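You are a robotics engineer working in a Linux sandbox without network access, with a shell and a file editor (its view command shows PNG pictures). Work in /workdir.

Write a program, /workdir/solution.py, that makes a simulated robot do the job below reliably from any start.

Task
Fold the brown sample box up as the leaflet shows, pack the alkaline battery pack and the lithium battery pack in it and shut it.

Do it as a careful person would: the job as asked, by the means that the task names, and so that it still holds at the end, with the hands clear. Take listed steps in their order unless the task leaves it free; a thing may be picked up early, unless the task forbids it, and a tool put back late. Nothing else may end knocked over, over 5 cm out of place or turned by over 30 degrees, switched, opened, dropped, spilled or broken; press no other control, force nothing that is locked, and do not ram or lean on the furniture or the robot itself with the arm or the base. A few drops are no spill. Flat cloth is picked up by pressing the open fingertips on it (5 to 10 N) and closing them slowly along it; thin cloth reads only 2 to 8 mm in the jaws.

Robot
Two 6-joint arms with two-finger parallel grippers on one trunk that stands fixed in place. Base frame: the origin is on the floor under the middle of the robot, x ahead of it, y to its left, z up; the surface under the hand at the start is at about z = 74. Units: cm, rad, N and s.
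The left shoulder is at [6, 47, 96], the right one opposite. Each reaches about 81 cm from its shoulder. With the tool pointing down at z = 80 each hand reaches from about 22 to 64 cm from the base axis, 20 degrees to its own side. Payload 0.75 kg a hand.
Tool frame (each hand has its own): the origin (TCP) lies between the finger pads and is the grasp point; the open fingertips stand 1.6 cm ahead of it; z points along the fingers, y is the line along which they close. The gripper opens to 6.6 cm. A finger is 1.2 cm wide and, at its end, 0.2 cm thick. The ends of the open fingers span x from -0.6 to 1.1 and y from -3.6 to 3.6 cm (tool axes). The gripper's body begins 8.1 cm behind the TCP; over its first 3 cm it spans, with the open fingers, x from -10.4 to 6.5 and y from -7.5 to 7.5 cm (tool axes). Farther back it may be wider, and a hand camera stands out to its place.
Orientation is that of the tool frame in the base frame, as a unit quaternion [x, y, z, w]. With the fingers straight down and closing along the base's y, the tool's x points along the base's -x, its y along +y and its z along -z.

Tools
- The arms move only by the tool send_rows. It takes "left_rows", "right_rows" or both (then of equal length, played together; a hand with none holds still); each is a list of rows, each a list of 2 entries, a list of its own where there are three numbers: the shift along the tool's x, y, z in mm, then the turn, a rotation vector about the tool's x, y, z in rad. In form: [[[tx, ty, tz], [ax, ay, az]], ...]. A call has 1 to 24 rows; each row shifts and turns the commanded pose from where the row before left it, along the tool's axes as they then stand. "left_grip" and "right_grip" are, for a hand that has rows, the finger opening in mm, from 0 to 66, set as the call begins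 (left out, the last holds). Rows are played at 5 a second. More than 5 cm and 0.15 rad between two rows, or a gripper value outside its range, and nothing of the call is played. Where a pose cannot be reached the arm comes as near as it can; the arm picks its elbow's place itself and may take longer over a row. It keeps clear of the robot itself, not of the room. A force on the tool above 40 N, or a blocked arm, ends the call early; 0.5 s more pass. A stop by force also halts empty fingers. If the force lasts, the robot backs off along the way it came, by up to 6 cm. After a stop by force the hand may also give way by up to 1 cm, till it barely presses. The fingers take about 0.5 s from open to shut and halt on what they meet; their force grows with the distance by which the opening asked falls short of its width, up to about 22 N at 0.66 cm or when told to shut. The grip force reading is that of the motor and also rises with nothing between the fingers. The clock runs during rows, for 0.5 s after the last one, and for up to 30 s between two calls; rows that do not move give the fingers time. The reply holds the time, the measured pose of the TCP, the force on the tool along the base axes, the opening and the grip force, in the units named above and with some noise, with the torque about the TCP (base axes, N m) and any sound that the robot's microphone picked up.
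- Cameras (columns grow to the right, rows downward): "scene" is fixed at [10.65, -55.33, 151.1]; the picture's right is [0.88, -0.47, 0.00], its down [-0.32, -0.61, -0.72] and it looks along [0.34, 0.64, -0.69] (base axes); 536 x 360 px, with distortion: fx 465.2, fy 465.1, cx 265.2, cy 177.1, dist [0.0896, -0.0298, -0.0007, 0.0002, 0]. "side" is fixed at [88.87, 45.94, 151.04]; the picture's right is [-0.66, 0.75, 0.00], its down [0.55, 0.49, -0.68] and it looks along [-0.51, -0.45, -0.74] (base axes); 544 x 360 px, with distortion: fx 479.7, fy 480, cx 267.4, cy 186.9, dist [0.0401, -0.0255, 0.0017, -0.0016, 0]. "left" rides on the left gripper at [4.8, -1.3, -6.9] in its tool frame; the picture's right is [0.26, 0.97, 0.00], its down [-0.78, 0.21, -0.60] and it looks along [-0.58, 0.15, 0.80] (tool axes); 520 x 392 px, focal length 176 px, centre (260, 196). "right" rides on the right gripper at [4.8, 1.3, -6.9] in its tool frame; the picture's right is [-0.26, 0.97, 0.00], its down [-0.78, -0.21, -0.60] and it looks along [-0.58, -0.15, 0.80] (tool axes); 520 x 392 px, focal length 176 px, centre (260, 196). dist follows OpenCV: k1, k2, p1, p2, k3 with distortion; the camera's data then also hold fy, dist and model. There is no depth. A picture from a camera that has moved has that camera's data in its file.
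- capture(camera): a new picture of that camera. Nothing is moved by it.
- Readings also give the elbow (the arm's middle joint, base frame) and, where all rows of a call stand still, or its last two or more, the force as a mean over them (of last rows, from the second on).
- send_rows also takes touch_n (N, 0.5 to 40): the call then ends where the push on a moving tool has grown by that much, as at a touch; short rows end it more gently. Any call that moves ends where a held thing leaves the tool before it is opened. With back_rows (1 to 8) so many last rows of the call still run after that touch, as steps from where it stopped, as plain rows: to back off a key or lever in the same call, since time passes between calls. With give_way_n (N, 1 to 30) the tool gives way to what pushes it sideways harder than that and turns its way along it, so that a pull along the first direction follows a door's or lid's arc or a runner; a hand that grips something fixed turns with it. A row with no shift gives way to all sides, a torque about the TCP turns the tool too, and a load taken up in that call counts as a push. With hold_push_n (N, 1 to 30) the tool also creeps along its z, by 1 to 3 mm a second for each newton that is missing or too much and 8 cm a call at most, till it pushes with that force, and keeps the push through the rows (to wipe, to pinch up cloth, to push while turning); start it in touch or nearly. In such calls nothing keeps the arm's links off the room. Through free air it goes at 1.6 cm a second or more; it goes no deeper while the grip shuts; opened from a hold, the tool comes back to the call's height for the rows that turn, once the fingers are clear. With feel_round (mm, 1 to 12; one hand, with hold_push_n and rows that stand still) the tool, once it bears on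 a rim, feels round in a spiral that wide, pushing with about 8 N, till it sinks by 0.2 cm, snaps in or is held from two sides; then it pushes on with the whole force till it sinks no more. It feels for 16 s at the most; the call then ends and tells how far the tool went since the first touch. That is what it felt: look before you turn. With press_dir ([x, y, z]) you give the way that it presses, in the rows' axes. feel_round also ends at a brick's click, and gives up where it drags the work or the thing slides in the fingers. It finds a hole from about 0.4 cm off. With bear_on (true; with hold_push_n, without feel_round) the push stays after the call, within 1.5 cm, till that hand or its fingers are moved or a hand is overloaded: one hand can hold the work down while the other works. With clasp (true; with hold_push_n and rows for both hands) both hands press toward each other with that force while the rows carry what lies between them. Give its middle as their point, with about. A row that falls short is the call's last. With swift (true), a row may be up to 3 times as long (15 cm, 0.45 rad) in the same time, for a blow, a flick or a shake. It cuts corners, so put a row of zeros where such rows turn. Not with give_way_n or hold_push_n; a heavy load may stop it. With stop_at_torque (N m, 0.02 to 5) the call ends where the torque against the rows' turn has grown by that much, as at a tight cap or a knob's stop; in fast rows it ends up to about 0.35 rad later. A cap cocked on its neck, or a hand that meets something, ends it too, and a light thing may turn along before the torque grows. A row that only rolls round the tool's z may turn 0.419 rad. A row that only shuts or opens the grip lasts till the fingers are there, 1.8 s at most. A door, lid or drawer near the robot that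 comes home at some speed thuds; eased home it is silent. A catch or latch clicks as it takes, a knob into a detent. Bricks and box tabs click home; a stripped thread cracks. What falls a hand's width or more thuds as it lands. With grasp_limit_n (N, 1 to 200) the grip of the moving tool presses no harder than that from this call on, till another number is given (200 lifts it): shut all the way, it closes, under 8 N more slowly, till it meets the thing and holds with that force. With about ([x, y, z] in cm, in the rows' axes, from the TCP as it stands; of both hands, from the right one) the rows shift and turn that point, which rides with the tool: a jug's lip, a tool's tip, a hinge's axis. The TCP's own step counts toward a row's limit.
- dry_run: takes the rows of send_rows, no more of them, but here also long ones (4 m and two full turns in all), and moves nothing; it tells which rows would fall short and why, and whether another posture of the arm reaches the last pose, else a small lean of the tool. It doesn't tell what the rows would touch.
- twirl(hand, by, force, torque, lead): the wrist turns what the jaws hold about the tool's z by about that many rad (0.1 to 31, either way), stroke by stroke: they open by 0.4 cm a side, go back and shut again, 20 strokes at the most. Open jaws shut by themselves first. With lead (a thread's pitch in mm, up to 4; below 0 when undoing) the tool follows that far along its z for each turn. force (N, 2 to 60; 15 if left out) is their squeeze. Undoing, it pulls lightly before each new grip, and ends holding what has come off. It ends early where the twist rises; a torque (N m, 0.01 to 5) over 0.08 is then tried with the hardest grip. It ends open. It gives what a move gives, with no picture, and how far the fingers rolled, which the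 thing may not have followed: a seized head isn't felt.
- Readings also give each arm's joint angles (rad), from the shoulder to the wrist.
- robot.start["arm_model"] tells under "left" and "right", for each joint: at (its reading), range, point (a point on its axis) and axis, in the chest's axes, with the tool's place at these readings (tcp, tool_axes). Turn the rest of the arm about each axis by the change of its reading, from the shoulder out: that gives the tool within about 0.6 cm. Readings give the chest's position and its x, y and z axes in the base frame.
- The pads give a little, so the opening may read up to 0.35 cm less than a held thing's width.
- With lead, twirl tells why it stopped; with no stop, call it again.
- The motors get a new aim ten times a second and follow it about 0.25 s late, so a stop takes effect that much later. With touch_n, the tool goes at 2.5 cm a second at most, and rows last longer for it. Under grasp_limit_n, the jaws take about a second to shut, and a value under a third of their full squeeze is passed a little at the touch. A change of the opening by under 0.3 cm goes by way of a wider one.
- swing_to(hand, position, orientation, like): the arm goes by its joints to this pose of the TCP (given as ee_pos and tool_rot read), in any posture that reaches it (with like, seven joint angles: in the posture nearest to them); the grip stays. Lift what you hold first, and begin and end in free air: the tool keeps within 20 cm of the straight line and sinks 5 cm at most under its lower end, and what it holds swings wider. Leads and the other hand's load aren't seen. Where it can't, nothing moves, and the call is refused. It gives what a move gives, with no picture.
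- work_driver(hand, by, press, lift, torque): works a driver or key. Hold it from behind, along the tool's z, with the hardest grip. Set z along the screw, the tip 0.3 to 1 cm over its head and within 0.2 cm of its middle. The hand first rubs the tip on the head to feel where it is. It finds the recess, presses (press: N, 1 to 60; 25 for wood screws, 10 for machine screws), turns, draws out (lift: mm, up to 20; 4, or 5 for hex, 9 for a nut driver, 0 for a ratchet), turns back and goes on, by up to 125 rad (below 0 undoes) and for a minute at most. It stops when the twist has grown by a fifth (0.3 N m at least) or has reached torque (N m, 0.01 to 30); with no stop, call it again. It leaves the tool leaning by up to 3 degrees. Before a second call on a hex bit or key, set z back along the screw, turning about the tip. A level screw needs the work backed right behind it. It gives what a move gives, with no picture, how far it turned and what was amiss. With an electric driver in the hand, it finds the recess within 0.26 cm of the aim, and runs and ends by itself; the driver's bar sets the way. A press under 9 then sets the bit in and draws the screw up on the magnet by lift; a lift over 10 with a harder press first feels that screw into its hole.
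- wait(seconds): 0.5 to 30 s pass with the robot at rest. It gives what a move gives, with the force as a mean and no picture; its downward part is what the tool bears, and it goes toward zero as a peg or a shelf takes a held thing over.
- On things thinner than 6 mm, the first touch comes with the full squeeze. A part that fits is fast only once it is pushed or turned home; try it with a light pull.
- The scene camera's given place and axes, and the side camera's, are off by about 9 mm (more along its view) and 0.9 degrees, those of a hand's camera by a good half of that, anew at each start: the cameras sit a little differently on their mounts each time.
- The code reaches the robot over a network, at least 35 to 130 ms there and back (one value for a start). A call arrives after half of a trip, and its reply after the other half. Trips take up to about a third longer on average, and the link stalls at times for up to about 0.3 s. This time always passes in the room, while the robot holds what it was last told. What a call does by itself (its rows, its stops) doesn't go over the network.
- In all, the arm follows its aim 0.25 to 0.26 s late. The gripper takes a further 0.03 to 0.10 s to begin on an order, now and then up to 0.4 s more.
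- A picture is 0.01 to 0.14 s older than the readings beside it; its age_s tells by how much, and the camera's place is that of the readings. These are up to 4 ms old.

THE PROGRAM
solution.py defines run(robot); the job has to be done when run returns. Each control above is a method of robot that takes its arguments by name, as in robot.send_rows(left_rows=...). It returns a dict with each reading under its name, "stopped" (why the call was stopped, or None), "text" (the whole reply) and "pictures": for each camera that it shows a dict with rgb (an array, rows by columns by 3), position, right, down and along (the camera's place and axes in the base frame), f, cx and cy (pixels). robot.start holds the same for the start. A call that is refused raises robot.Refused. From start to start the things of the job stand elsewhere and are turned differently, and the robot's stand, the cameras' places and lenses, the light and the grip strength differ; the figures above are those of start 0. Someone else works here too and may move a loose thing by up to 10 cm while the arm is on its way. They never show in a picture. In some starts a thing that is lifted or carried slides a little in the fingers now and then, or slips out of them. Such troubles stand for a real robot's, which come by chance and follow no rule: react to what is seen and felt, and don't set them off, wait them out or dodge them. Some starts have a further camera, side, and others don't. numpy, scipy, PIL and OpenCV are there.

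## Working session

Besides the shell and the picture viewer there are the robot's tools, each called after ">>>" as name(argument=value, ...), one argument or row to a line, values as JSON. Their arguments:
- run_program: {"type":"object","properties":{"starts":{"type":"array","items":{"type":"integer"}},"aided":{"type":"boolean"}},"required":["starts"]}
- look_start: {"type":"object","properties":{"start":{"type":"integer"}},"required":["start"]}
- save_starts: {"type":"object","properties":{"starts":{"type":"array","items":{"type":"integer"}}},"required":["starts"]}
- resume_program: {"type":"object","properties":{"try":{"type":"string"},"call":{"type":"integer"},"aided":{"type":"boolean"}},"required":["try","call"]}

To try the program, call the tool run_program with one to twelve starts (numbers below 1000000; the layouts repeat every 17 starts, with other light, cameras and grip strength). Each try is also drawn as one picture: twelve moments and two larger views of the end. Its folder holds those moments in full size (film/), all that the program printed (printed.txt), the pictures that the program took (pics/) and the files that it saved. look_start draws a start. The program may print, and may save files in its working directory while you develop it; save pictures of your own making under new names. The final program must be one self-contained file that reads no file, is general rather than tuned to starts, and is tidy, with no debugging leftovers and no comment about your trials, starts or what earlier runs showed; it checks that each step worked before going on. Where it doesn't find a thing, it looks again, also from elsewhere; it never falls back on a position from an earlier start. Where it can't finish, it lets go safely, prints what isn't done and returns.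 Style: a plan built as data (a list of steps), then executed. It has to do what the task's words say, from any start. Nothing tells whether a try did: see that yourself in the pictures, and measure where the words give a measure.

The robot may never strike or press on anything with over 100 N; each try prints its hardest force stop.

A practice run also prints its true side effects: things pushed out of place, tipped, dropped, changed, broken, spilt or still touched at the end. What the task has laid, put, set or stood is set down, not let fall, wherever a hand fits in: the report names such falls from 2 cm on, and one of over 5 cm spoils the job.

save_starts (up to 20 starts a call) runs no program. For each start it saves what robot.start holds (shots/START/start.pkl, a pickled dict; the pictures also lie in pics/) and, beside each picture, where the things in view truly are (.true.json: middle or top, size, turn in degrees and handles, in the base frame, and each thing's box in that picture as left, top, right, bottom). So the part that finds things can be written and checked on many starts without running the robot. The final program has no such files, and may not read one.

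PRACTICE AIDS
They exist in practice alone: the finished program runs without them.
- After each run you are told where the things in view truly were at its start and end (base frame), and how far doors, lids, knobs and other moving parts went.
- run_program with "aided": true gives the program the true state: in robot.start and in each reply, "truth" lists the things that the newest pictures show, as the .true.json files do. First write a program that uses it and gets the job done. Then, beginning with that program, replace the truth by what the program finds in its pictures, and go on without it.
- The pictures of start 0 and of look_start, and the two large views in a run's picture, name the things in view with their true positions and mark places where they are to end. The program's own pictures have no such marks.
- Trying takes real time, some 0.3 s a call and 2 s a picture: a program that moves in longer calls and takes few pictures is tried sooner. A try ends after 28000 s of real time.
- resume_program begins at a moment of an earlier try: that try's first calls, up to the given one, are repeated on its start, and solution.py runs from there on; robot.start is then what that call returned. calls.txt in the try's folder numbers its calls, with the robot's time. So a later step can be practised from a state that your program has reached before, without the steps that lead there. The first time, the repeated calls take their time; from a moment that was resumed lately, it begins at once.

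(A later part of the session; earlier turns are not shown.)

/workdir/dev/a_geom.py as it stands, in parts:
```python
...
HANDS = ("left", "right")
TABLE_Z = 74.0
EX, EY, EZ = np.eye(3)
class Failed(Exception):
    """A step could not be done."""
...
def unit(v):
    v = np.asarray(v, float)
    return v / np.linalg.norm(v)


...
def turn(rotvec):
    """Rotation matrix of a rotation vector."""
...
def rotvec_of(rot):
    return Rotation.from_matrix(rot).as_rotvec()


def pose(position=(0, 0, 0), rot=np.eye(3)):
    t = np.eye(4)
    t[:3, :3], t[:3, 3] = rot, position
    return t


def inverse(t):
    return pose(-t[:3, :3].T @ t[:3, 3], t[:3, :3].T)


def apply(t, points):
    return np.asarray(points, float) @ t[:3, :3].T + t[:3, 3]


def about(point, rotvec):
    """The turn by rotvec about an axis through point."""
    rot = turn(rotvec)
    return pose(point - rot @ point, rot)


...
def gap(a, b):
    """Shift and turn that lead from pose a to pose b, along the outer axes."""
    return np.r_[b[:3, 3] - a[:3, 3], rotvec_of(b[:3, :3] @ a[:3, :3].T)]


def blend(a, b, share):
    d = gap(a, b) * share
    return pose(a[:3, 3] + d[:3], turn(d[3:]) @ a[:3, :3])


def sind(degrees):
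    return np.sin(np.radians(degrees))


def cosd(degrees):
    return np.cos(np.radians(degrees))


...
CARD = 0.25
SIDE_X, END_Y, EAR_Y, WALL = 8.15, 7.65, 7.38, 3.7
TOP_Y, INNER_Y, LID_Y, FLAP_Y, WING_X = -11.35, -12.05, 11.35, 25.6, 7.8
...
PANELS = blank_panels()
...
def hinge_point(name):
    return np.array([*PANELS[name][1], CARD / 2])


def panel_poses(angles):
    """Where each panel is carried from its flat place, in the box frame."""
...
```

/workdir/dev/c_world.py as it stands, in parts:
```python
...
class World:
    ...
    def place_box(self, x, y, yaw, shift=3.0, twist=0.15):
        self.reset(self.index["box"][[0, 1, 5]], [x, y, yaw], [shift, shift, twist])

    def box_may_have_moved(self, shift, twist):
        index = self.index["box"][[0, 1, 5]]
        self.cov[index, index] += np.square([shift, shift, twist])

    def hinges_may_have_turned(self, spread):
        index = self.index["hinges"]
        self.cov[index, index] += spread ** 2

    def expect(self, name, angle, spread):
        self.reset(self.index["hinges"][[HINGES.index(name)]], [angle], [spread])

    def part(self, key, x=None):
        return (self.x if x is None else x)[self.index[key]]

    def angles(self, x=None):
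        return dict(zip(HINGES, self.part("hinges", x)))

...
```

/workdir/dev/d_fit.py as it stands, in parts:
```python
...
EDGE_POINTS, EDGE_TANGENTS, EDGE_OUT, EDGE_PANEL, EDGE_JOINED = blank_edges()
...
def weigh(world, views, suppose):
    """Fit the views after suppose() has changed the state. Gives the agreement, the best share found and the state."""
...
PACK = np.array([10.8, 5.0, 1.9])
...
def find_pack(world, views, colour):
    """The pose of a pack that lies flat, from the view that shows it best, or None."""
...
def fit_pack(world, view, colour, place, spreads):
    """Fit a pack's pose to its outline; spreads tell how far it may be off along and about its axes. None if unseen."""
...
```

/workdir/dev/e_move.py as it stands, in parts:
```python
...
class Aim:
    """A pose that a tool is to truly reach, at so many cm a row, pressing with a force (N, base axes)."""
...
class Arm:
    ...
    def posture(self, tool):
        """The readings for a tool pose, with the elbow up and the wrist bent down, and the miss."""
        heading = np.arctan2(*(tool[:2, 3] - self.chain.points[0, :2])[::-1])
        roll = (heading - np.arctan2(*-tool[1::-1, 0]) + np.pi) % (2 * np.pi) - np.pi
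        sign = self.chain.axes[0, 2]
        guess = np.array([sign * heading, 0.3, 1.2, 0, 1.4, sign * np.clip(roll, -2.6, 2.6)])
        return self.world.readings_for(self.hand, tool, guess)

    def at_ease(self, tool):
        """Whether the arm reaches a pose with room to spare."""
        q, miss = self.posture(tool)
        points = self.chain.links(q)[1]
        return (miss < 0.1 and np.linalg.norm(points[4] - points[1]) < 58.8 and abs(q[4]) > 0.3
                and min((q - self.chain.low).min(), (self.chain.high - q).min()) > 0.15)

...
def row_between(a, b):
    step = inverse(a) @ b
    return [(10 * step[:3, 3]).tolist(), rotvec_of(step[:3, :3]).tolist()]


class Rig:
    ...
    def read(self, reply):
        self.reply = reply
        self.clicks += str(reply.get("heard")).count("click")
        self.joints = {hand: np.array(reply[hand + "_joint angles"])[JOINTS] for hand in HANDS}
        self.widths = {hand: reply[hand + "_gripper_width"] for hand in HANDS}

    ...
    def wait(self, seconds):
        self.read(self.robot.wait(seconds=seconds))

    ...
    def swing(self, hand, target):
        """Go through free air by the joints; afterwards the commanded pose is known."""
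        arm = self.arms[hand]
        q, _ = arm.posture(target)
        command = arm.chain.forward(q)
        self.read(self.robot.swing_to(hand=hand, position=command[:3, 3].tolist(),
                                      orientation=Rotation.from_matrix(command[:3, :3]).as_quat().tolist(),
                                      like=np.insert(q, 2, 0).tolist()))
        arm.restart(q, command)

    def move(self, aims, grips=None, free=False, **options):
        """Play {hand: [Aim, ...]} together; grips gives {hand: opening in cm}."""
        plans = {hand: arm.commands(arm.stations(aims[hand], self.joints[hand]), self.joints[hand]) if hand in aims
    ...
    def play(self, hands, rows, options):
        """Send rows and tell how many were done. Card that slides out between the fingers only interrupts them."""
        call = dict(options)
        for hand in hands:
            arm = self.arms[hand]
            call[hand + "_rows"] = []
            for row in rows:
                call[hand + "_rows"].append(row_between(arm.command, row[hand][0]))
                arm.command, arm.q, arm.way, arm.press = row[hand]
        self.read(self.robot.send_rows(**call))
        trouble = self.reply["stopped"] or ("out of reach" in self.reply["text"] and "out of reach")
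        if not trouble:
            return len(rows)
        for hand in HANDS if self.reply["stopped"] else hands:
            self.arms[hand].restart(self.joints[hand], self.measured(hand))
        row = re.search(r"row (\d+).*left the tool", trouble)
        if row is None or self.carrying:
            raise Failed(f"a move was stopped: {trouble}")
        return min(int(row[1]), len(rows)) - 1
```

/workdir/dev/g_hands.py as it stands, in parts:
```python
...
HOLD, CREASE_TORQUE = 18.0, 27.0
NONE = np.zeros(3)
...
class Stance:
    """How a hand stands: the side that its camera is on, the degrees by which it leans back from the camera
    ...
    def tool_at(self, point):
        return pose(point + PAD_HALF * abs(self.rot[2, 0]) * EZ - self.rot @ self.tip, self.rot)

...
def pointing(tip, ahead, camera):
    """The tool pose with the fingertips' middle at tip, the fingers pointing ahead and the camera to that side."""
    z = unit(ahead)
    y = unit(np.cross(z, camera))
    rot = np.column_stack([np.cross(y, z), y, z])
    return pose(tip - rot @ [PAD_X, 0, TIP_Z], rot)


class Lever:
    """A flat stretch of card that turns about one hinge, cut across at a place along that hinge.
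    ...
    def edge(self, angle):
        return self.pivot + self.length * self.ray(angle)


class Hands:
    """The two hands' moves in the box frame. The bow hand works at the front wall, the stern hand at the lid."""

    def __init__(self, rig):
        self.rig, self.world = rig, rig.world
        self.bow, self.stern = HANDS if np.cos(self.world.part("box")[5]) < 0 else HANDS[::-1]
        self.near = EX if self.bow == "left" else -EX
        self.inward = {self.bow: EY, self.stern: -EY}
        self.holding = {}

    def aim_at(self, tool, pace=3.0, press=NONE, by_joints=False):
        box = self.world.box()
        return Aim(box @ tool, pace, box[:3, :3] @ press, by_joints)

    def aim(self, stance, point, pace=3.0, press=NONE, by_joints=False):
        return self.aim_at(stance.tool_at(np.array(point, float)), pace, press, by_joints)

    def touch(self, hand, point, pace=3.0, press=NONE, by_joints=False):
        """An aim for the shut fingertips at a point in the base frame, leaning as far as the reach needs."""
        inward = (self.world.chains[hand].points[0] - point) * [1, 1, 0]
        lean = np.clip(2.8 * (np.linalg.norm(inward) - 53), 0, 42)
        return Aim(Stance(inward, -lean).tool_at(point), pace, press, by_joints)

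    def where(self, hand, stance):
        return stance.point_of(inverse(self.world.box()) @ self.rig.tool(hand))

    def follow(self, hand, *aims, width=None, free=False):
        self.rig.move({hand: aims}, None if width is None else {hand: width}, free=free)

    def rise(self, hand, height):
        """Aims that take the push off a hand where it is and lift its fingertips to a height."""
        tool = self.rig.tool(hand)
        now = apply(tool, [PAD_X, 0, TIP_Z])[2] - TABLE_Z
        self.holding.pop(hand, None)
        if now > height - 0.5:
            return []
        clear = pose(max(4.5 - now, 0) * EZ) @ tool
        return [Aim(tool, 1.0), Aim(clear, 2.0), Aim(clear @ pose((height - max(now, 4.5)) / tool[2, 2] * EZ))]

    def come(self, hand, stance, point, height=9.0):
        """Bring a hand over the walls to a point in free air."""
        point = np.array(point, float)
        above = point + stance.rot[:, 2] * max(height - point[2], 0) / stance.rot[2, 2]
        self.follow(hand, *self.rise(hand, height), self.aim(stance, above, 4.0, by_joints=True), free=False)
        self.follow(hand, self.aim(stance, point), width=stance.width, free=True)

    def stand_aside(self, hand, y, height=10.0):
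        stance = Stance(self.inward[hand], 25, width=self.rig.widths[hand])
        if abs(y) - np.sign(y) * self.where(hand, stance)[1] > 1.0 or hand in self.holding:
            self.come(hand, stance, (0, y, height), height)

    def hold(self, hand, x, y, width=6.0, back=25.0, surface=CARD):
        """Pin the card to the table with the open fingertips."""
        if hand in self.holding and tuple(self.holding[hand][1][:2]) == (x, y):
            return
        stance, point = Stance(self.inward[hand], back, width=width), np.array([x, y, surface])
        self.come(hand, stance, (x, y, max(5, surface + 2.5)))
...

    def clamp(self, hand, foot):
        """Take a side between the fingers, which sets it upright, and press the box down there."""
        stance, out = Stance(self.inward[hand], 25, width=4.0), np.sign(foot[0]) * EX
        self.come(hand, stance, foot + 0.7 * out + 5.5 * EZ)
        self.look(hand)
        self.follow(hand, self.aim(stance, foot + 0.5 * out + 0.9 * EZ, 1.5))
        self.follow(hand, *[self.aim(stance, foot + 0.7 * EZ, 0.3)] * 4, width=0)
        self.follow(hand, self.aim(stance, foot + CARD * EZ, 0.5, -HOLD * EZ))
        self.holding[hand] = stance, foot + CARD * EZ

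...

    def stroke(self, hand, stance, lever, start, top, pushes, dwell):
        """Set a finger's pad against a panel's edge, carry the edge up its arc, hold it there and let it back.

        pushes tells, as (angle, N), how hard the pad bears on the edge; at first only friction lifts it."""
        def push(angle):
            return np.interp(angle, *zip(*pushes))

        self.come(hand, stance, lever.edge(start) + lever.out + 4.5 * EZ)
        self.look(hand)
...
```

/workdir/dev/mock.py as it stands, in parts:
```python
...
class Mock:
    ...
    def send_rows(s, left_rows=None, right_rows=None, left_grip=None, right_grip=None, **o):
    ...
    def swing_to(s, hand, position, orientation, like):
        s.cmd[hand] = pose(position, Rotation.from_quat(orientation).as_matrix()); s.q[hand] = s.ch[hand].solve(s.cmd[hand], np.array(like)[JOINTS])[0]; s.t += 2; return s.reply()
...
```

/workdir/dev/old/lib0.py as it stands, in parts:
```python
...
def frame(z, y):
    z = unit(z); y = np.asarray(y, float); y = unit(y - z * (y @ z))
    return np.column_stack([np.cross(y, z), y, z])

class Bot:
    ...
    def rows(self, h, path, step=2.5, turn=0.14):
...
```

```bash
cd /workdir/dev
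python3 - <<'E'
def sub(f,a,b):
    s=open(f).read(); assert s.count(a)==1,(f,a,s.count(a)); open(f,'w').write(s.replace(a,b))
sub('e_move.py','''        call = dict(options)
        for hand in hands:
            arm = self.arms[hand]
            call[hand + "_rows"] = []
            for row in rows:
                call[hand + "_rows"].append(row_between(arm.command, row[hand][0]))
                arm.command, arm.q, arm.way, arm.press = row[hand]
        self.read(self.robot.send_rows(**call))
''','''        call = dict(options)
        for hand in hands:
            commands = [self.arms[hand].command] + [row[hand][0] for row in rows]
            call[hand + "_rows"] = [row_between(a, b) for a, b in zip(commands, commands[1:])]
        try:
            self.read(self.robot.send_rows(**call))
        except self.robot.Refused as refusal:
            raise Failed(f"a move was refused: {refusal}") from None
        for hand in hands:
            arm = self.arms[hand]
            arm.command, arm.q, arm.way, arm.press = rows[-1][hand]
''')
sub('e_move.py','''        self.read(self.robot.swing_to(hand=hand, position=command[:3, 3].tolist(),
                                      orientation=Rotation.from_matrix(command[:3, :3]).as_quat().tolist(),
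                                      like=np.insert(q, 2, 0).tolist()))
''','''        try:
            self.read(self.robot.swing_to(hand=hand, position=command[:3, 3].tolist(),
                                          orientation=Rotation.from_matrix(command[:3, :3]).as_quat().tolist(),
                                          like=np.insert(q, 2, 0).tolist()))
        except self.robot.Refused:
            return
''')
s=open('g_hands.py').read()
a=s.index('class Hands:'); b=s.index('    def aim_at(')
s=s[:a]+'''class Hands:
    """The two hands' moves and looks in the box frame. The bow hand works at the front wall, the stern hand at the lid."""

    def __init__(self, rig):
        self.rig, self.world = rig, rig.world
        self.holding = {}

    def share_out(self):
        """Give each hand the end of the box that lies on its side."""
        self.bow, self.stern = HANDS if np.cos(self.world.part("box")[5]) < 0 else HANDS[::-1]
        self.near = EX if self.bow == "left" else -EX
        self.inward = {self.bow: EY, self.stern: -EY}

    def other(self, hand):
        return HANDS[hand == "left"]

    def all_views(self):
        return [self.rig.view(camera) for camera in (*self.world.fixed, *HANDS)]

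    def take_in(self, views, outcomes=({},), doubt=1.0):
        """Keep the outcome, given as {hinge: angle}, that fits the views best. Tells whether they show the box."""
        def suppose(outcome):
            self.world.box_may_have_moved(0.4 * doubt, 0.02 * doubt)
            self.world.hinges_may_have_turned(doubt)
            for hinge, angle in outcome.items():
                self.world.expect(hinge, angle, 9.0)

        _, share, state = max((weigh(self.world, views, lambda outcome=outcome: suppose(outcome)) for outcome in outcomes),
                              key=lambda result: result[0])
        if share > 0.55:
            self.world.x, self.world.cov = state
        return share > 0.55

    def look(self, hand):
        """Bring the box's place up to date from a hand's camera, or else from all cameras."""
        if not self.take_in([self.rig.view(hand)]) and not self.take_in(self.all_views()[::-1], doubt=2.5):
            raise Failed("the box is not where it was")

    def check(self, hand, y, expected, height=10.0):
        """Stand aside and see whether the hinges have turned as expected, part of the way or not at all."""
        close = self.rig.view(hand)
        self.stand_aside(hand, y, height)
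        now = self.world.angles()
        outcomes = [{hinge: now[hinge] + share * (angle - now[hinge]) for hinge, angle in expected.items()}
                    for share in (1, 0.5, 0)]
        if not self.take_in([self.rig.view(hand), self.rig.view(self.other(hand)), close], outcomes, 2.0):
            raise Failed("the box is not where it was")

'''+s[b:]
a=s.index('    def clamp('); b=s.index('    def stroke(')
s=s[:a]+'''    def bench(self, distance):
        """The pose in which the box is worked: across the robot and that far ahead of it."""
        return pose((distance, 2 * self.near[0], TABLE_Z), turn(np.pi * EZ * (self.bow == "left")))

    def slide(self, hand, distance):
        """Draw the box along the table with the hand that holds it, till it lies square and that far ahead."""
        box, tool = self.world.box(), self.rig.tool(hand)
        miss = gap(box, self.bench(distance)) * [1, 1, 0, 0, 0, 1]
        miss *= np.abs(miss) > [1.0, 2.5, 0, 0, 0, 0.08]
        if miss.any():
            goal = pose(miss[:3]) @ about(box[:3, 3], miss[3:]) @ tool
            drag = 4 * miss[:3] / max(np.linalg.norm(miss[:3]), 1)
            self.follow(hand, Aim(tool, 1.0, -10 * EZ), Aim(goal, 1.0, drag - 10 * EZ), Aim(goal, 1.0, -HOLD * EZ))
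            self.world.x[self.world.index["box"]] += miss
            self.world.box_may_have_moved(0.7, 0.04)

    def braced(self, hand, *aims):
        """Follow aims while the other hand holds against half of their hardest push."""
        brace = self.aim(*self.holding[self.other(hand)])
        brace.press = -0.5 * max((aim.press * [1, 1, 0] for aim in aims), key=np.linalg.norm) - HOLD * EZ
        self.rig.move({hand: aims, self.other(hand): [brace]})

'''+s[b:]
open('g_hands.py','w').write(s)
E
cat > h_steps.py <<'E'

# ---------------------------------------------------------------- folding

ROLL = ("front", "top", "inner")
NEAR, FAR, FRONT, BACK = 1, -1, -1, 1
SIDE_WIDTH, LID_LENGTH = 3.75, FLAP_Y - LID_Y


def rolled(angle):
    """The way that a panel of the front wall's roll points when it has turned by this angle in all."""
    return sind(angle) * EZ - cosd(angle) * EY


def on_roll(angles, along):
    """The point on the inner wall's middle line that lies so far beyond its crease."""
    front, top, inner = np.cumsum(angles)
    return hinge_point("front") + WALL * rolled(front) + (TOP_Y - INNER_Y) * rolled(top) + along * rolled(inner)


def on_lid(back, lid, along, flap=0.0, down=0.0):
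    """A point on the lid's outer face, so far from its hinge, or from there so far down the flap."""
    poses = panel_poses({"back": back, "lid": lid, "flap": flap})
    return apply(poses["flap" if down else "lid"], (0, LID_Y + along + down, 0))


class Folding(Hands):
    """The steps at the card. Each makes one attempt and then looks what has come of it."""

    attempt = 0

    def measure_room(self):
        """The blank as it lies shows where the table is free: how far ahead its near and far side are worked."""
        ahead = apply(self.world.box(), EDGE_POINTS)[:, 0]
        self.room = {NEAR: np.clip(ahead.min() + 13, 38, 41.5), FAR: np.clip(ahead.max() - 14, 35.3, 38)}

    def named(self, part, s, *end):
        """The hinge of a part that the box has on its near and on its far side."""
        return (part, s * int(self.near[0]), *end)

    def angle(self, hinge):
        return self.world.angles()[hinge]

    def varied(self, *values):
        return values[self.attempt % len(values)]

    def stands(self, least, *parts):
        """Whether these parts together have turned far enough; after each attempt a little less will do."""
        total = sum(self.angle(part if part in PANELS and isinstance(part, str) else self.named(*part)) for part in parts)
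        return total >= least * (1 - 0.025 * self.attempt)

    def lies_at_bench(self):
        miss = gap(self.world.box(), self.bench(self.room[FAR]))
        return np.linalg.norm(miss[:2]) < 1.8 and abs(miss[5]) < 0.06

    def bring(self):
        """Draw the box to its place with a fingertip of each hand."""
        goal, down = self.bench(self.room[FAR]), -10 * EZ
        spots = {hand: min((np.array([x, y, CARD]) for x in (0, -5, 5)),
                           key=lambda spot: max(abs(apply(self.world.box(), spot)[0] - 38), 6))
                 for hand, y in ((self.bow, -10 if self.angle("front") < 10 else -1), (self.stern, 19))}
        for hand in sorted(HANDS, key=lambda hand: hand not in self.holding):
            self.follow(hand, *self.rise(hand, 9),
                        self.touch(hand, apply(self.world.box(), spots[hand] + 8 * EZ), 4.0, by_joints=True), width=0)
            self.look(hand)
        start = self.world.box()
        self.rig.move({hand: [self.touch(hand, apply(start, spot + EZ), 2.0), self.touch(hand, apply(start, spot), 0.5),
                              self.touch(hand, apply(start, spot), 0.5, down)] for hand, spot in spots.items()})
        miss = gap(start, goal)
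        count = int(np.linalg.norm(miss[:2]) + 25 * abs(miss[5])) // 2 + 2
        stages = [blend(start, goal, share) for share in np.arange(1, count + 1) / count]
        self.rig.move({hand: [self.touch(hand, apply(stage, spot), 5.0, down + 4 * unit(apply(goal, spot) - apply(start, spot)))
                              for stage in stages] for hand, spot in spots.items()})
        self.rig.move({hand: self.rise(hand, 9) for hand in HANDS})
        self.world.place_box(*goal[:2, 3], rotvec_of(goal[:3, :3])[2], 1.0, 0.05)
        self.look(self.bow)
        self.look(self.stern)

    def pin(self, hand, y, room):
        """Hold the floor down and draw the box to where the other hand has room."""
        self.hold(hand, 0, y, width=4.5)
        self.slide(hand, room)

    def loosen(self, s):
        """Pin a side and tilt the rest up from it: with that leverage friction is enough."""
        side = self.named("side", s)
        lever = Lever(side, -2 * SIDE_X - SIDE_WIDTH)
        self.stand_aside(self.bow, -14)
        if s == FAR and self.world.box()[0, 3] < 37:
            self.pin(self.stern, 5.0, 38)
        self.hold(self.stern, (SIDE_X + 0.95) * side[1], 0, width=0)
        self.stroke(self.bow, Stance(-EY, -28, 7 * lever.out, 5.0, lever.out), lever, 0, 48, [(0, self.varied(10, 13, 8, 13))], 3)
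        self.follow(self.stern, *self.rise(self.stern, 9))
        self.check(self.bow, -14, {side: 20})

    def stand_up(self, s):
        """Overfold a side, so that its crease takes a set, and let it spring back upright."""
        side = self.named("side", s)
        lever, top = Lever(side, SIDE_WIDTH, -3.2), 148 - 2 * s + self.varied(0, 5, 10, 10)
        self.stand_aside(self.bow, -14)
        self.pin(self.stern, 2.5, self.room[s])
        self.stroke(self.bow, Stance(-EY, -25, 10 * lever.out, 4.5, lever.out), lever, self.angle(side), top, [(30, 9), (60, 0)], 5)
        self.check(self.bow, -14, {side: 87, **{self.named("ear", s, e): -12 for e in (FRONT, BACK)}})

    def turn_ear(self, s, e):
        """Push an ear round, low down so that its side does not tip in."""
        ear, side, out = self.named("ear", s, e), self.named("side", s), s * self.near
        hand = self.bow if e == FRONT else self.stern
        stance = Stance(e * EY, -25, 7 * out, 4.5, out)

        def ray(angle):
            return cosd(angle) * e * EY - sind(angle) * out

        def tip(angle, height=0.75):
            return (SIDE_X + 0.1) * out + e * EAR_Y * EY + height * EZ + 3.3 * ray(angle - 4 - 10 * abs(sind(angle)))

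        self.stand_aside(hand, 14 * e)
        self.pin(self.other(hand), -2.5 * e, self.room[s])
        start, top = self.angle(ear), self.varied(140, 145, 150, 150)
        self.come(hand, stance, tip(start - 30, 6))
        self.look(hand)
        self.follow(hand, self.aim(stance, tip(start - 30), 1.5),
                    *[self.aim(stance, tip(a), 0.7, 2 * ray(a + 90)) for a in np.arange(top, start, -15)[::-1]])
        self.rig.wait(5)
        self.follow(hand, *[self.aim(stance, tip(a)) for a in (top - 20, 100, 70)], self.aim(stance, tip(60, 7), 2.0))
        self.check(hand, 14 * e, {ear: 88, side: 78})

    def square_side(self, s):
        """Turning the ears leaves a side leaning out; push it upright again."""
        lever = Lever(self.named("side", s), SIDE_WIDTH, -3.2)
        stance, reach = Stance(-EY, -25, 10 * lever.out, 4.5, lever.out), 0.1 - 0.2 * self.attempt
        self.stand_aside(self.bow, -14)
        self.pin(self.stern, 2.5, self.room[FAR])
        self.come(self.bow, stance, lever.pivot + 2.5 * lever.out + 5.5 * EZ)
        self.look(self.bow)
        path = (2.2, 2.7, 2.0, 0), (reach, 2.7, 0.6, 2), (reach, 2.7, 0.6, 2), (1.6, 2.7, 0.8, 0), (1.6, 6.5, 2.0, 0)
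        self.follow(self.bow, *[self.aim(stance, lever.pivot + out * lever.out + up * EZ, pace, -push * lever.out)
                                for out, up, pace, push in path])
        self.check(self.bow, -14, {lever.hinge: 86})

    def raise_front(self):
        """Lift the front wall by the end of the roll: first off the table, then upright."""
        lever, start = Lever("front", 7.77), self.angle("front")
        self.stand_aside(self.bow, -14)
        self.hold(self.stern, 0, 4.0, width=4.0, back=30)
        self.slide(self.stern, self.room[FAR])
        if start < 10:
            pushes = [(8, self.varied(12, 9, 14)), (25, 4)]
            self.stroke(self.bow, Stance(self.near, 0, 10 * lever.out, 4.5, lever.out), lever, 0, 50, pushes, 3)
        else:
            self.stroke(self.bow, Stance(self.near, 0, 20 * lever.out, 4.5, lever.out), lever, start, 92, [(30, 4), (60, 0)], 5)
        self.check(self.bow, -14, {"front": 20 if start < 10 else 45, "top": 0, "inner": 0})

    def roll_angles(self):
        return np.array([self.angle(hinge) for hinge in ROLL])

    def crimp_top(self):
        """Grip the inner wall and bend the roll's top at the fingertips, so that rolling will not load the ears."""
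        hand, start, goal = self.bow, self.roll_angles(), np.array([18, 92 + 5 * self.attempt, 7])

        def grip(angles, back=0.0, force=0.0, pace=1.0):
            return self.aim(Stance(self.near, 0, (max(sum(angles), 60) - 90) * EY), on_roll(angles, back - 0.5), pace,
                            -force * rolled(angles[0] + 90))

        self.hold(self.stern, 0, 5.5, width=4.0, back=35)
        self.come(hand, Stance(self.near, 0, (max(sum(start), 60) - 90) * EY, 3.6), on_roll(start, 5.5))
        self.look(hand)
        self.follow(hand, grip(start))
        self.follow(hand, *[grip(start)] * 4, width=0)
        self.braced(hand, grip(0.7 * start + 0.3 * goal, force=3.5), grip(goal, force=5))
        self.rig.wait(5)
        rest = np.array([22, 0.63 * (goal[1] - 10), 0])
        self.braced(hand, grip(rest))
        self.follow(hand, *[grip(rest)] * 3, grip(rest, 6.0, pace=2.0), width=3.4)
        self.check(hand, -14, {"front": 28, "top": 55, "inner": 0})

    def set_front(self):
        """Crimping has drawn the front wall down; fold it up again."""
        lever = Lever("front", 4.0)
        self.stand_aside(self.bow, -14)
        self.hold(self.stern, 0, 5.5, width=4.0, back=35)
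        self.stroke(self.bow, Stance(self.near, 0, 15 * lever.out, 6.0, lever.out), lever, self.angle("front"),
                    self.varied(84, 89, 94), [(30, 7), (60, 0)], 5)
        self.check(self.bow, -14, {"front": 50})

    def lock_front(self):
        """One finger rolls the inner wall over while the other backs the front wall; then they squeeze its tabs home."""
        hand, start, clicks = self.bow, self.roll_angles(), self.rig.clicks
        rolling, away = Stance(self.near, 0, -42 * EY, 3.1, EY), -rolled(sum(start) + 90)
        first = on_roll(start, 2.4) + 0.15 * away

        def astride(lean, outer, width, z, down, inward, pace=0.4):
            return self.aim(Stance(self.near, 0, -lean * EY, width, -EY), (0, outer, z), pace, inward * EY - down * EZ)

        self.hold(self.stern, 0, 5.5, width=4.0, back=35)
        self.come(hand, rolling, first + 1.8 * away + 2 * EZ, 11)
        self.look(hand)
        self.braced(hand, self.aim(rolling, first + 1.5 * away), self.aim(rolling, first, 0.6),
                    astride(42, -9.0, 3.1, 2.85, 1, 4, 0.6))
        self.braced(hand, astride(42, -8.3, 3.1, 2.8, 1, 4))
        self.braced(hand, astride(25, -8.25, 3.1, 2.9, 5, 2, 0.6))
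        self.braced(hand, astride(10, -8.15, 3.1, 2.6, 9, 1, 0.6))
        self.braced(hand, astride(0, -8.1, 3.1, 1.9, 10, 1, 0.6))
        self.follow(hand, *[astride(0, -7.6, 2.2, 1.2, 6, 0)] * 4, width=2.2)
        for _ in range(3):
            for width in (1.5, 0):
                self.follow(hand, *[astride(0, -7.6, width, 1.0, 6, 0)] * 4, width=width)
            self.follow(hand, astride(0, -7.3, 0, 0.9, 16, 0))
            self.rig.wait(5)
            if self.rig.clicks > clicks:
                break
        self.follow(hand, Aim(self.rig.tool(hand), 1.0), Aim(pose(0.3 * EZ) @ self.rig.tool(hand), 1.0))
        self.follow(hand, *[Aim(self.rig.tool(hand))] * 3, width=3.0)
        self.follow(hand, *self.rise(hand, 7))
        for hinge, sprung in zip(ROLL, (52, 55, 62)):
            self.world.expect(hinge, sprung, 5)
        self.check(hand, -14, dict.fromkeys(ROLL, 90))
        if self.front_locked():
            self.press_roll()

    def front_locked(self):
        return self.angle("front") > 78 and sum(self.roll_angles()) > 245

    def press_roll(self):
        """Press the locked roll down square, which seats its tabs."""
        stance = Stance(EY, width=3.0)
        self.come(self.bow, stance, (0, -7.0, 5.5), 6)
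        self.look(self.bow)
        self.follow(self.bow, self.aim(stance, (0, -7.0, 4.2), 1.0), self.aim(stance, (0, -7.0, 4.1), 0.5, -25 * EZ))
        self.rig.wait(2)
        self.follow(self.bow, *self.rise(self.bow, 9))
        self.check(self.bow, -14, dict.fromkeys([*ROLL, ("side", 1), ("side", -1)], 90))

    def lid_edge(self):
        return apply(panel_poses(self.world.angles())["flap"], (0, 28.5, CARD / 2))

    def raise_back(self):
        """Pry the lid's end off the table, or if it is, get a finger under it and fold the back wall up with it."""
        self.stand_aside(self.stern, 30)
        self.pin(self.bow, 2.0, self.room[FAR])
        height = self.lid_edge()[2]
        if height < 1.8:
            self.stroke(self.stern, Stance(self.near, 0, 10 * EY, 4.5, EY), Lever("back", 20.85), 2.7 * (height - CARD / 2),
                        40, [(0, self.varied(9, 12, 7, 10))], 2)
            self.check(self.stern, 30, {"back": 1, "lid": 9, "flap": 0}, 18)
        else:
            self.swing_back()

    def swing_back(self):
        hand, stance, lever = self.stern, Stance(self.near, 0, 40 * EY, 5.5, EY), Lever("back", 18.2)
        self.come(hand, stance, self.lid_edge() + 2.5 * EY + 3 * EZ)
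        self.look(hand)
        _, y, z = self.lid_edge()
        low = max(z - 2.2, 0.3)
        self.follow(hand, self.aim(stance, (0, y + 1.5, low), 1.5), self.aim(stance, (0, y - 1.6, low), 1.0))
        self.braced(hand, *[self.aim(stance, lever.edge(a), 2.0, 1.5 * lever.ray(a + 90))
                            for a in np.linspace(np.degrees(np.arcsin(low / lever.length)) + 5, 100, 10)])
        self.rig.wait(6)
        self.braced(hand, *[self.aim(stance, lever.edge(a)) for a in (80, 60, 40, 22)],
                    self.aim(stance, lever.edge(22) + 4.5 * EY), self.aim(stance, lever.edge(22) + 5 * EY + 9 * EZ))
        self.check(hand, 30, {"back": 25, "lid": 14, "flap": 0}, 20)

    def lid(self):
        """The lid's place in the box frame, and the ways along it toward the flap and out of its inner face."""
        place = panel_poses(self.world.angles())["lid"]
        return place, place[:3, 1], place[:3, 2]

    def twist_wing(self, s):
        """Grip a wing by its end and roll the hand about its crease, slanting so that the inner finger clears the lid."""
        hand, wing, top = self.stern, self.named("wing", s), self.varied(160, 164, 168, 168)

        def grip(angle, off=0.0, pace=1.0):
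            place, along, inner = self.lid()
            ray = cosd(angle) * wing[1] * EX + sind(angle) * inner
            slant = np.interp(angle, (60, 140), (14, 42))
            ahead = -cosd(slant) * along - sind(slant) * ray
            tip = apply(place, (wing[1] * WING_X, 23.0, CARD / 2)) + 2.1 * ray + 0.6 * ahead + off * along
            return self.aim_at(pointing(tip, ahead, s * ray), pace, by_joints=off > 8)

        self.pin(self.bow, 2.0, self.room[s])
        start = self.angle(wing)
        self.follow(hand, *self.rise(hand, 12), grip(start, 10, 3.0))
        self.follow(hand, grip(start, 7.5, 3.0), width=2.6, free=True)
        self.look(hand)
        self.follow(hand, grip(start, 4, 3.0), grip(start))
        self.follow(hand, *[grip(start)] * 4, width=0)
        self.braced(hand, *[grip(a) for a in np.linspace(start, top - 20, 8)[1:]])
        self.braced(hand, grip(top - 10))
        self.braced(hand, grip(top))
        self.rig.wait(5)
        self.braced(hand, *[grip(a) for a in np.linspace(top, 90, 5)[1:]])
        tool, way = self.rig.tool(hand), self.world.box()[:3, :3] @ self.lid()[1]
        self.follow(hand, *[Aim(tool)] * 3, Aim(pose(4 * way) @ tool, 1.5), Aim(pose(7 * way) @ tool), width=1.8)
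        self.check(hand, 30, {wing: 88, "flap": self.angle("flap") - 4}, 20)

    def crimp_flap(self):
        """Grip the flap and bend it over at the fingertips."""
        hand, lever = self.stern, Lever("back", FLAP_Y - END_Y)
        start = self.angle("back") + self.angle("lid")
        slope = max(start + self.angle("flap"), 45)

        def grip(angle, slope, along=0.5, force=0.0):
            return self.aim(Stance(self.near, 0, (90 - slope) * EY), self.flap_crease(angle) + along * lever.ray(slope), 1.5,
                            -force * lever.ray(angle + 90))

        self.pin(self.bow, 2.0, self.room[FAR])
        self.come(hand, Stance(self.near, 0, (90 - slope) * EY, 4.5), self.flap_crease(start) + 4.5 * lever.ray(slope - 8), 14)
        self.look(hand)
        self.follow(hand, grip(start, slope))
        self.follow(hand, *[grip(start, slope)] * 4, width=0)
        self.braced(hand, grip(start, slope + 20, force=1.5), grip(18, 135 + 4 * self.attempt, force=1.5))
        self.rig.wait(5)
        self.braced(hand, grip(25, 92))
        self.follow(hand, *[grip(25, 92)] * 3, grip(25, 92, 5.0), width=4)
        self.check(hand, 30, {"flap": 66, "back": 12, "lid": 14}, 20)

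    def flap_crease(self, slope):
        """Where the flap's crease is when the back wall has turned so far that the lid slopes by this angle."""
        lid = self.angle("lid")
        return apply(panel_poses({"back": slope - lid, "lid": lid})["lid"], hinge_point("flap"))

    def is_shut(self):
        return self.angle("back") > 78 and abs(self.angle("back") + self.angle("lid") - 181) < 5

    def shut(self):
        if self.lower_lid():
            self.tuck_flap()
        self.let_go()
        self.stand_aside(self.stern, 16, 20)
        for hinge, sprung in (("back", 52), ("lid", 40), ("flap", 68)):
            self.world.expect(hinge, sprung, 5)
        self.check(self.bow, -14, {"back": 88, "lid": 93, "flap": 85}, 16)

    def lower_lid(self):
        """Get the fingertips under the lid's end and push it over. Tells whether its wings went between the sides."""
        hand, stance = self.stern, Stance(EY, -60, width=4.0)
        self.stand_aside(hand, 30, 20)
        self.hold(self.bow, 0, -7.2, width=4.0, back=38, surface=WALL + CARD)
        self.slide(self.bow, self.room[FAR])
        back, lid = self.angle("back"), self.angle("lid")

        def tip(back, lid):
            slope = back + lid
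            return on_lid(back, lid, LID_LENGTH) - 3.2 * rolled(180 - max(slope, 48)) - np.interp(slope, (70, 110), (1.3, 0)) * EZ

        def push(back, lid, pace, force):
            return self.aim(stance, tip(back, lid), pace, force * rolled(90 - back - lid))

        self.come(hand, stance, tip(back, lid) + 6 * EY + 2 * EZ, 12)
        self.follow(hand, self.aim(stance, tip(back, lid) + 4 * EY - 0.7 * EZ), self.aim(stance, tip(back, lid) - 0.7 * EZ, 1.5))
        self.braced(hand, *[push(a, lid, 2.0, 1.5) for a in np.linspace(back, 90, 7)[1:]],
                    *[push(90, a, 2.0, 2) for a in np.linspace(lid, 38, 4)[1:]])
        for angle in (46, 54, 62, 70):
            self.braced(hand, push(90, angle, 0.7, 3))
            if np.linalg.norm(self.where(hand, stance) - tip(90, angle)) > 1.3:
                return False
        self.rig.wait(4)
        self.world.expect("back", 90, 2)
        self.world.expect("lid", 69, 4)
        return True

    def tuck_flap(self):
        """Cradle the lid's front edge, push the flap in against the other hand and lead it down behind the front wall."""
        hand, backing = self.bow, Stance(EY, -45, width=4.0)
        stance, home = Stance(self.near, 0, -17 * EY, 3.4, -EY), Stance(self.near, 0, -5 * EY, 3.4, EY)

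        def cradle(lid, flap, force, pace=0.5, shift=NONE):
            return self.aim(stance, on_lid(90, lid, LID_LENGTH, flap, 1.5) + shift, pace, force * EY - 2 * EZ * (force > 0))

        def behind(gap, force=0.0, pace=0.6):
            return self.aim(backing, (0, END_Y + CARD + gap, 2.8), pace, -force * EY)

        self.follow(hand, self.aim(*self.holding.pop(hand), 1.0), self.aim(Stance(EY, 40, width=4.0), (0, -11, 6), 1.5))
        self.follow(hand, self.aim(stance, (0, -11, 10), by_joints=True), width=3.4, free=True)
        self.look(hand)
        flap = self.angle("flap")
        self.follow(hand, cradle(70, flap, 0, 2.0, 1.5 * EZ - 0.6 * EY), cradle(72, flap, 0))
        self.follow(self.stern, *self.rise(self.stern, 11), self.aim(backing, (0, 11, 8)), behind(1.6, pace=3.0), behind(0))
        self.rig.move({hand: [cradle(73, 85, 1), cradle(74, 104, 2)], self.stern: [behind(0, 3)]})
        self.follow(hand, cradle(82, 102, 2))
        self.follow(hand, self.aim(home, on_lid(90, 82, 12.7), 0.5, -2 * EZ))
        self.rig.move({hand: [self.aim(home, on_lid(90, 90, 12.7), 0.5, -7 * EZ)], self.stern: [behind(0, 4)]})
        self.rig.wait(5)
        self.follow(hand, *self.rise(hand, 10))
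        self.follow(self.stern, behind(3, pace=1.0))

    def let_go(self):
        """Open the fingers a little and back both hands off, first along their fingers and then up."""
        for hand in sorted(HANDS, key=lambda hand: hand in self.holding):
            tool = self.rig.tool(hand)
            if hand not in self.holding and tool[2, 3] < TABLE_Z + 18:
                self.follow(hand, *[Aim(tool)] * 3, Aim(tool @ pose(-5 * EZ), 1.5), width=min(self.rig.widths[hand] + 1.2, 6.6))
            if aims := self.rise(hand, 12):
                self.follow(hand, *aims)
E
cat > i_packs.py <<'E'


# ---------------------------------------------------------------- the packs

ALKALINE, LITHIUM = "red", "blue"
SLOT = {ALKALINE: NEAR, LITHIUM: FAR}
GRIP_HEIGHT, LIFT = 0.7, 2.6


def heading(place):
    return np.arctan2(place[1, 0], place[0, 0])


class Packing(Folding):
    """The packs lie on the left, so the left hand moves them."""

    def __init__(self, rig):
        super().__init__(rig)
        self.packs = {}

    def lookout(self, hand, x, y):
        """Bring a hand high over the table, with its camera looking down."""
        stance = Stance((0, -np.sign(y)), 25, width=6.6) if False else Stance(-np.sign(y) * EY, 25, width=6.6)
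        self.follow(hand, *self.rise(hand, 14), Aim(stance.tool_at(np.array([x, y, TABLE_Z + 20])), 4.0, by_joints=True), width=6.6)

    def search_pack(self, colour):
        """Look for a pack with all cameras, from one place after another."""
        for x, y in ((40, 22), (40, 5), (50, 25), (33, 36)):
            self.lookout("left", x, y)
            place = find_pack(self.world, self.all_views(), colour)
            if place is not None:
                self.packs[colour] = place
                return
        raise Failed(f"the {colour} pack is not to be seen")

    def see_pack(self, colour):
        """Measure a pack from the hand above it. Tells whether it was seen."""
        view = self.rig.view("left")
        for guess in (lambda: self.packs[colour], lambda: find_pack(self.world, [view], colour)):
            place = guess()
            for spreads in ([1.5, 1.5, 0.5, 0.04, 0.1, 0.25], [0.4, 0.4, 0.3, 0.04, 0.1, 0.08]):
                place = None if place is None else fit_pack(self.world, view, colour, place, spreads)
            if place is not None:
                self.packs[colour] = place
                return True
        return False

    def grip_on(self, pack, side, lean):
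        """The tool pose that grips a pack across its middle, with the camera toward one of its ends."""
        stance = Stance(side * pack[:3, 0] * [1, 1, 0], lean)
        return stance.tool_at(pack[:3, 3] + (GRIP_HEIGHT - PACK[2] / 2) * EZ)

    def choose_grip(self, pack, goal):
        """The least leaning grip that reaches both places, as (side, lean, the goal turned to suit), or None."""
        arm, ways = self.rig.arms["left"], []
        for lean in (0, 15, -15, 28, -28, -40):
            for side in (1, -1):
                for end in (goal, goal @ pose(rot=turn(np.pi * EZ))):
                    tools = [self.grip_on(place, side, lean) for place in (pack, end)]
                    if all(arm.at_ease(tool) for tool in tools):
                        rolls = [arm.posture(tool)[0][5] for tool in tools]
                        ways.append((abs(rolls[1] - rolls[0]) + 0.2 * max(np.abs(rolls)), side, lean, end))
            if ways and min(way[0] for way in ways) < 2.8:
                return min(ways, key=lambda way: way[0])[1:]
        return None

    def draw_nearer(self, colour):
        """Drag a pack that is out of reach toward the shoulder with a fingertip."""
        top = self.packs[colour][:3, 3] + PACK[2] / 2 * EZ
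        shift = 8 * unit((np.array([36, 24, 0]) - top) * [1, 1, 0])
        self.follow("left", *self.rise("left", 9), self.touch("left", top + 7 * EZ, 4.0, by_joints=True), width=0)
        if self.see_pack(colour):
            top = self.packs[colour][:3, 3] + PACK[2] / 2 * EZ
            self.follow("left", self.touch("left", top + EZ, 2.0), self.touch("left", top, 0.5, -8 * EZ),
                        self.touch("left", top + shift, 1.5, 0.5 * shift - 8 * EZ))
        self.search_pack(colour)

    def take(self, colour, goal):
        """Come down on a pack by stages, looking at each, and grip it. Gives the goal as it suits the grip."""
        height = None
        for _ in range(10):
            pack = self.packs[colour]
            if height is None:
                if (way := self.choose_grip(pack, goal)) is None:
                    self.draw_nearer(colour)
                    continue
                (side, lean, end), height = way, 7.0
                self.follow("left", *self.rise("left", 9), Aim(self.grip_on(pack, side, lean) @ pose(-9 * EZ), 4.0, by_joints=True))
            self.follow("left", Aim(self.grip_on(pack, side, lean) @ pose(-height * EZ), 2.0), width=6.6, free=True)
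            if not self.see_pack(colour):
                self.search_pack(colour)
            miss = gap(pack, self.packs[colour])
            if np.linalg.norm(miss[:2]) > 2.5 or abs(miss[5]) > 0.35 or self.rig.tool("left")[2, 3] > TABLE_Z + 18:
                height = None
            elif height > 3 or np.linalg.norm(miss[:2]) > 0.8:
                height = 2.8
            else:
                grip = Aim(self.grip_on(self.packs[colour], side, lean), 1.0)
                self.follow("left", grip)
                self.follow("left", *[grip] * 4, width=0)
                if not self.has_pack():
                    raise Failed(f"the fingers have missed the {colour} pack")
                return end
        raise Failed(f"the {colour} pack cannot be gripped")

    def has_pack(self):
        return abs(self.rig.widths["left"] - PACK[1]) < 0.6

    def carry(self, colour, goal, route):
        """Lift the gripped pack, take it along route(goal) and set it down, watching how it sits in the fingers."""
        tool, pack = self.rig.tool("left"), self.packs[colour]
        held = inverse(tool) @ pack
        held = pose((held[0, 3], 0, held[2, 3]), turn(rotvec_of(held[:3, :3] @ np.eye(3))))
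        raise NotImplementedError
E
```

```text
(no output)
```

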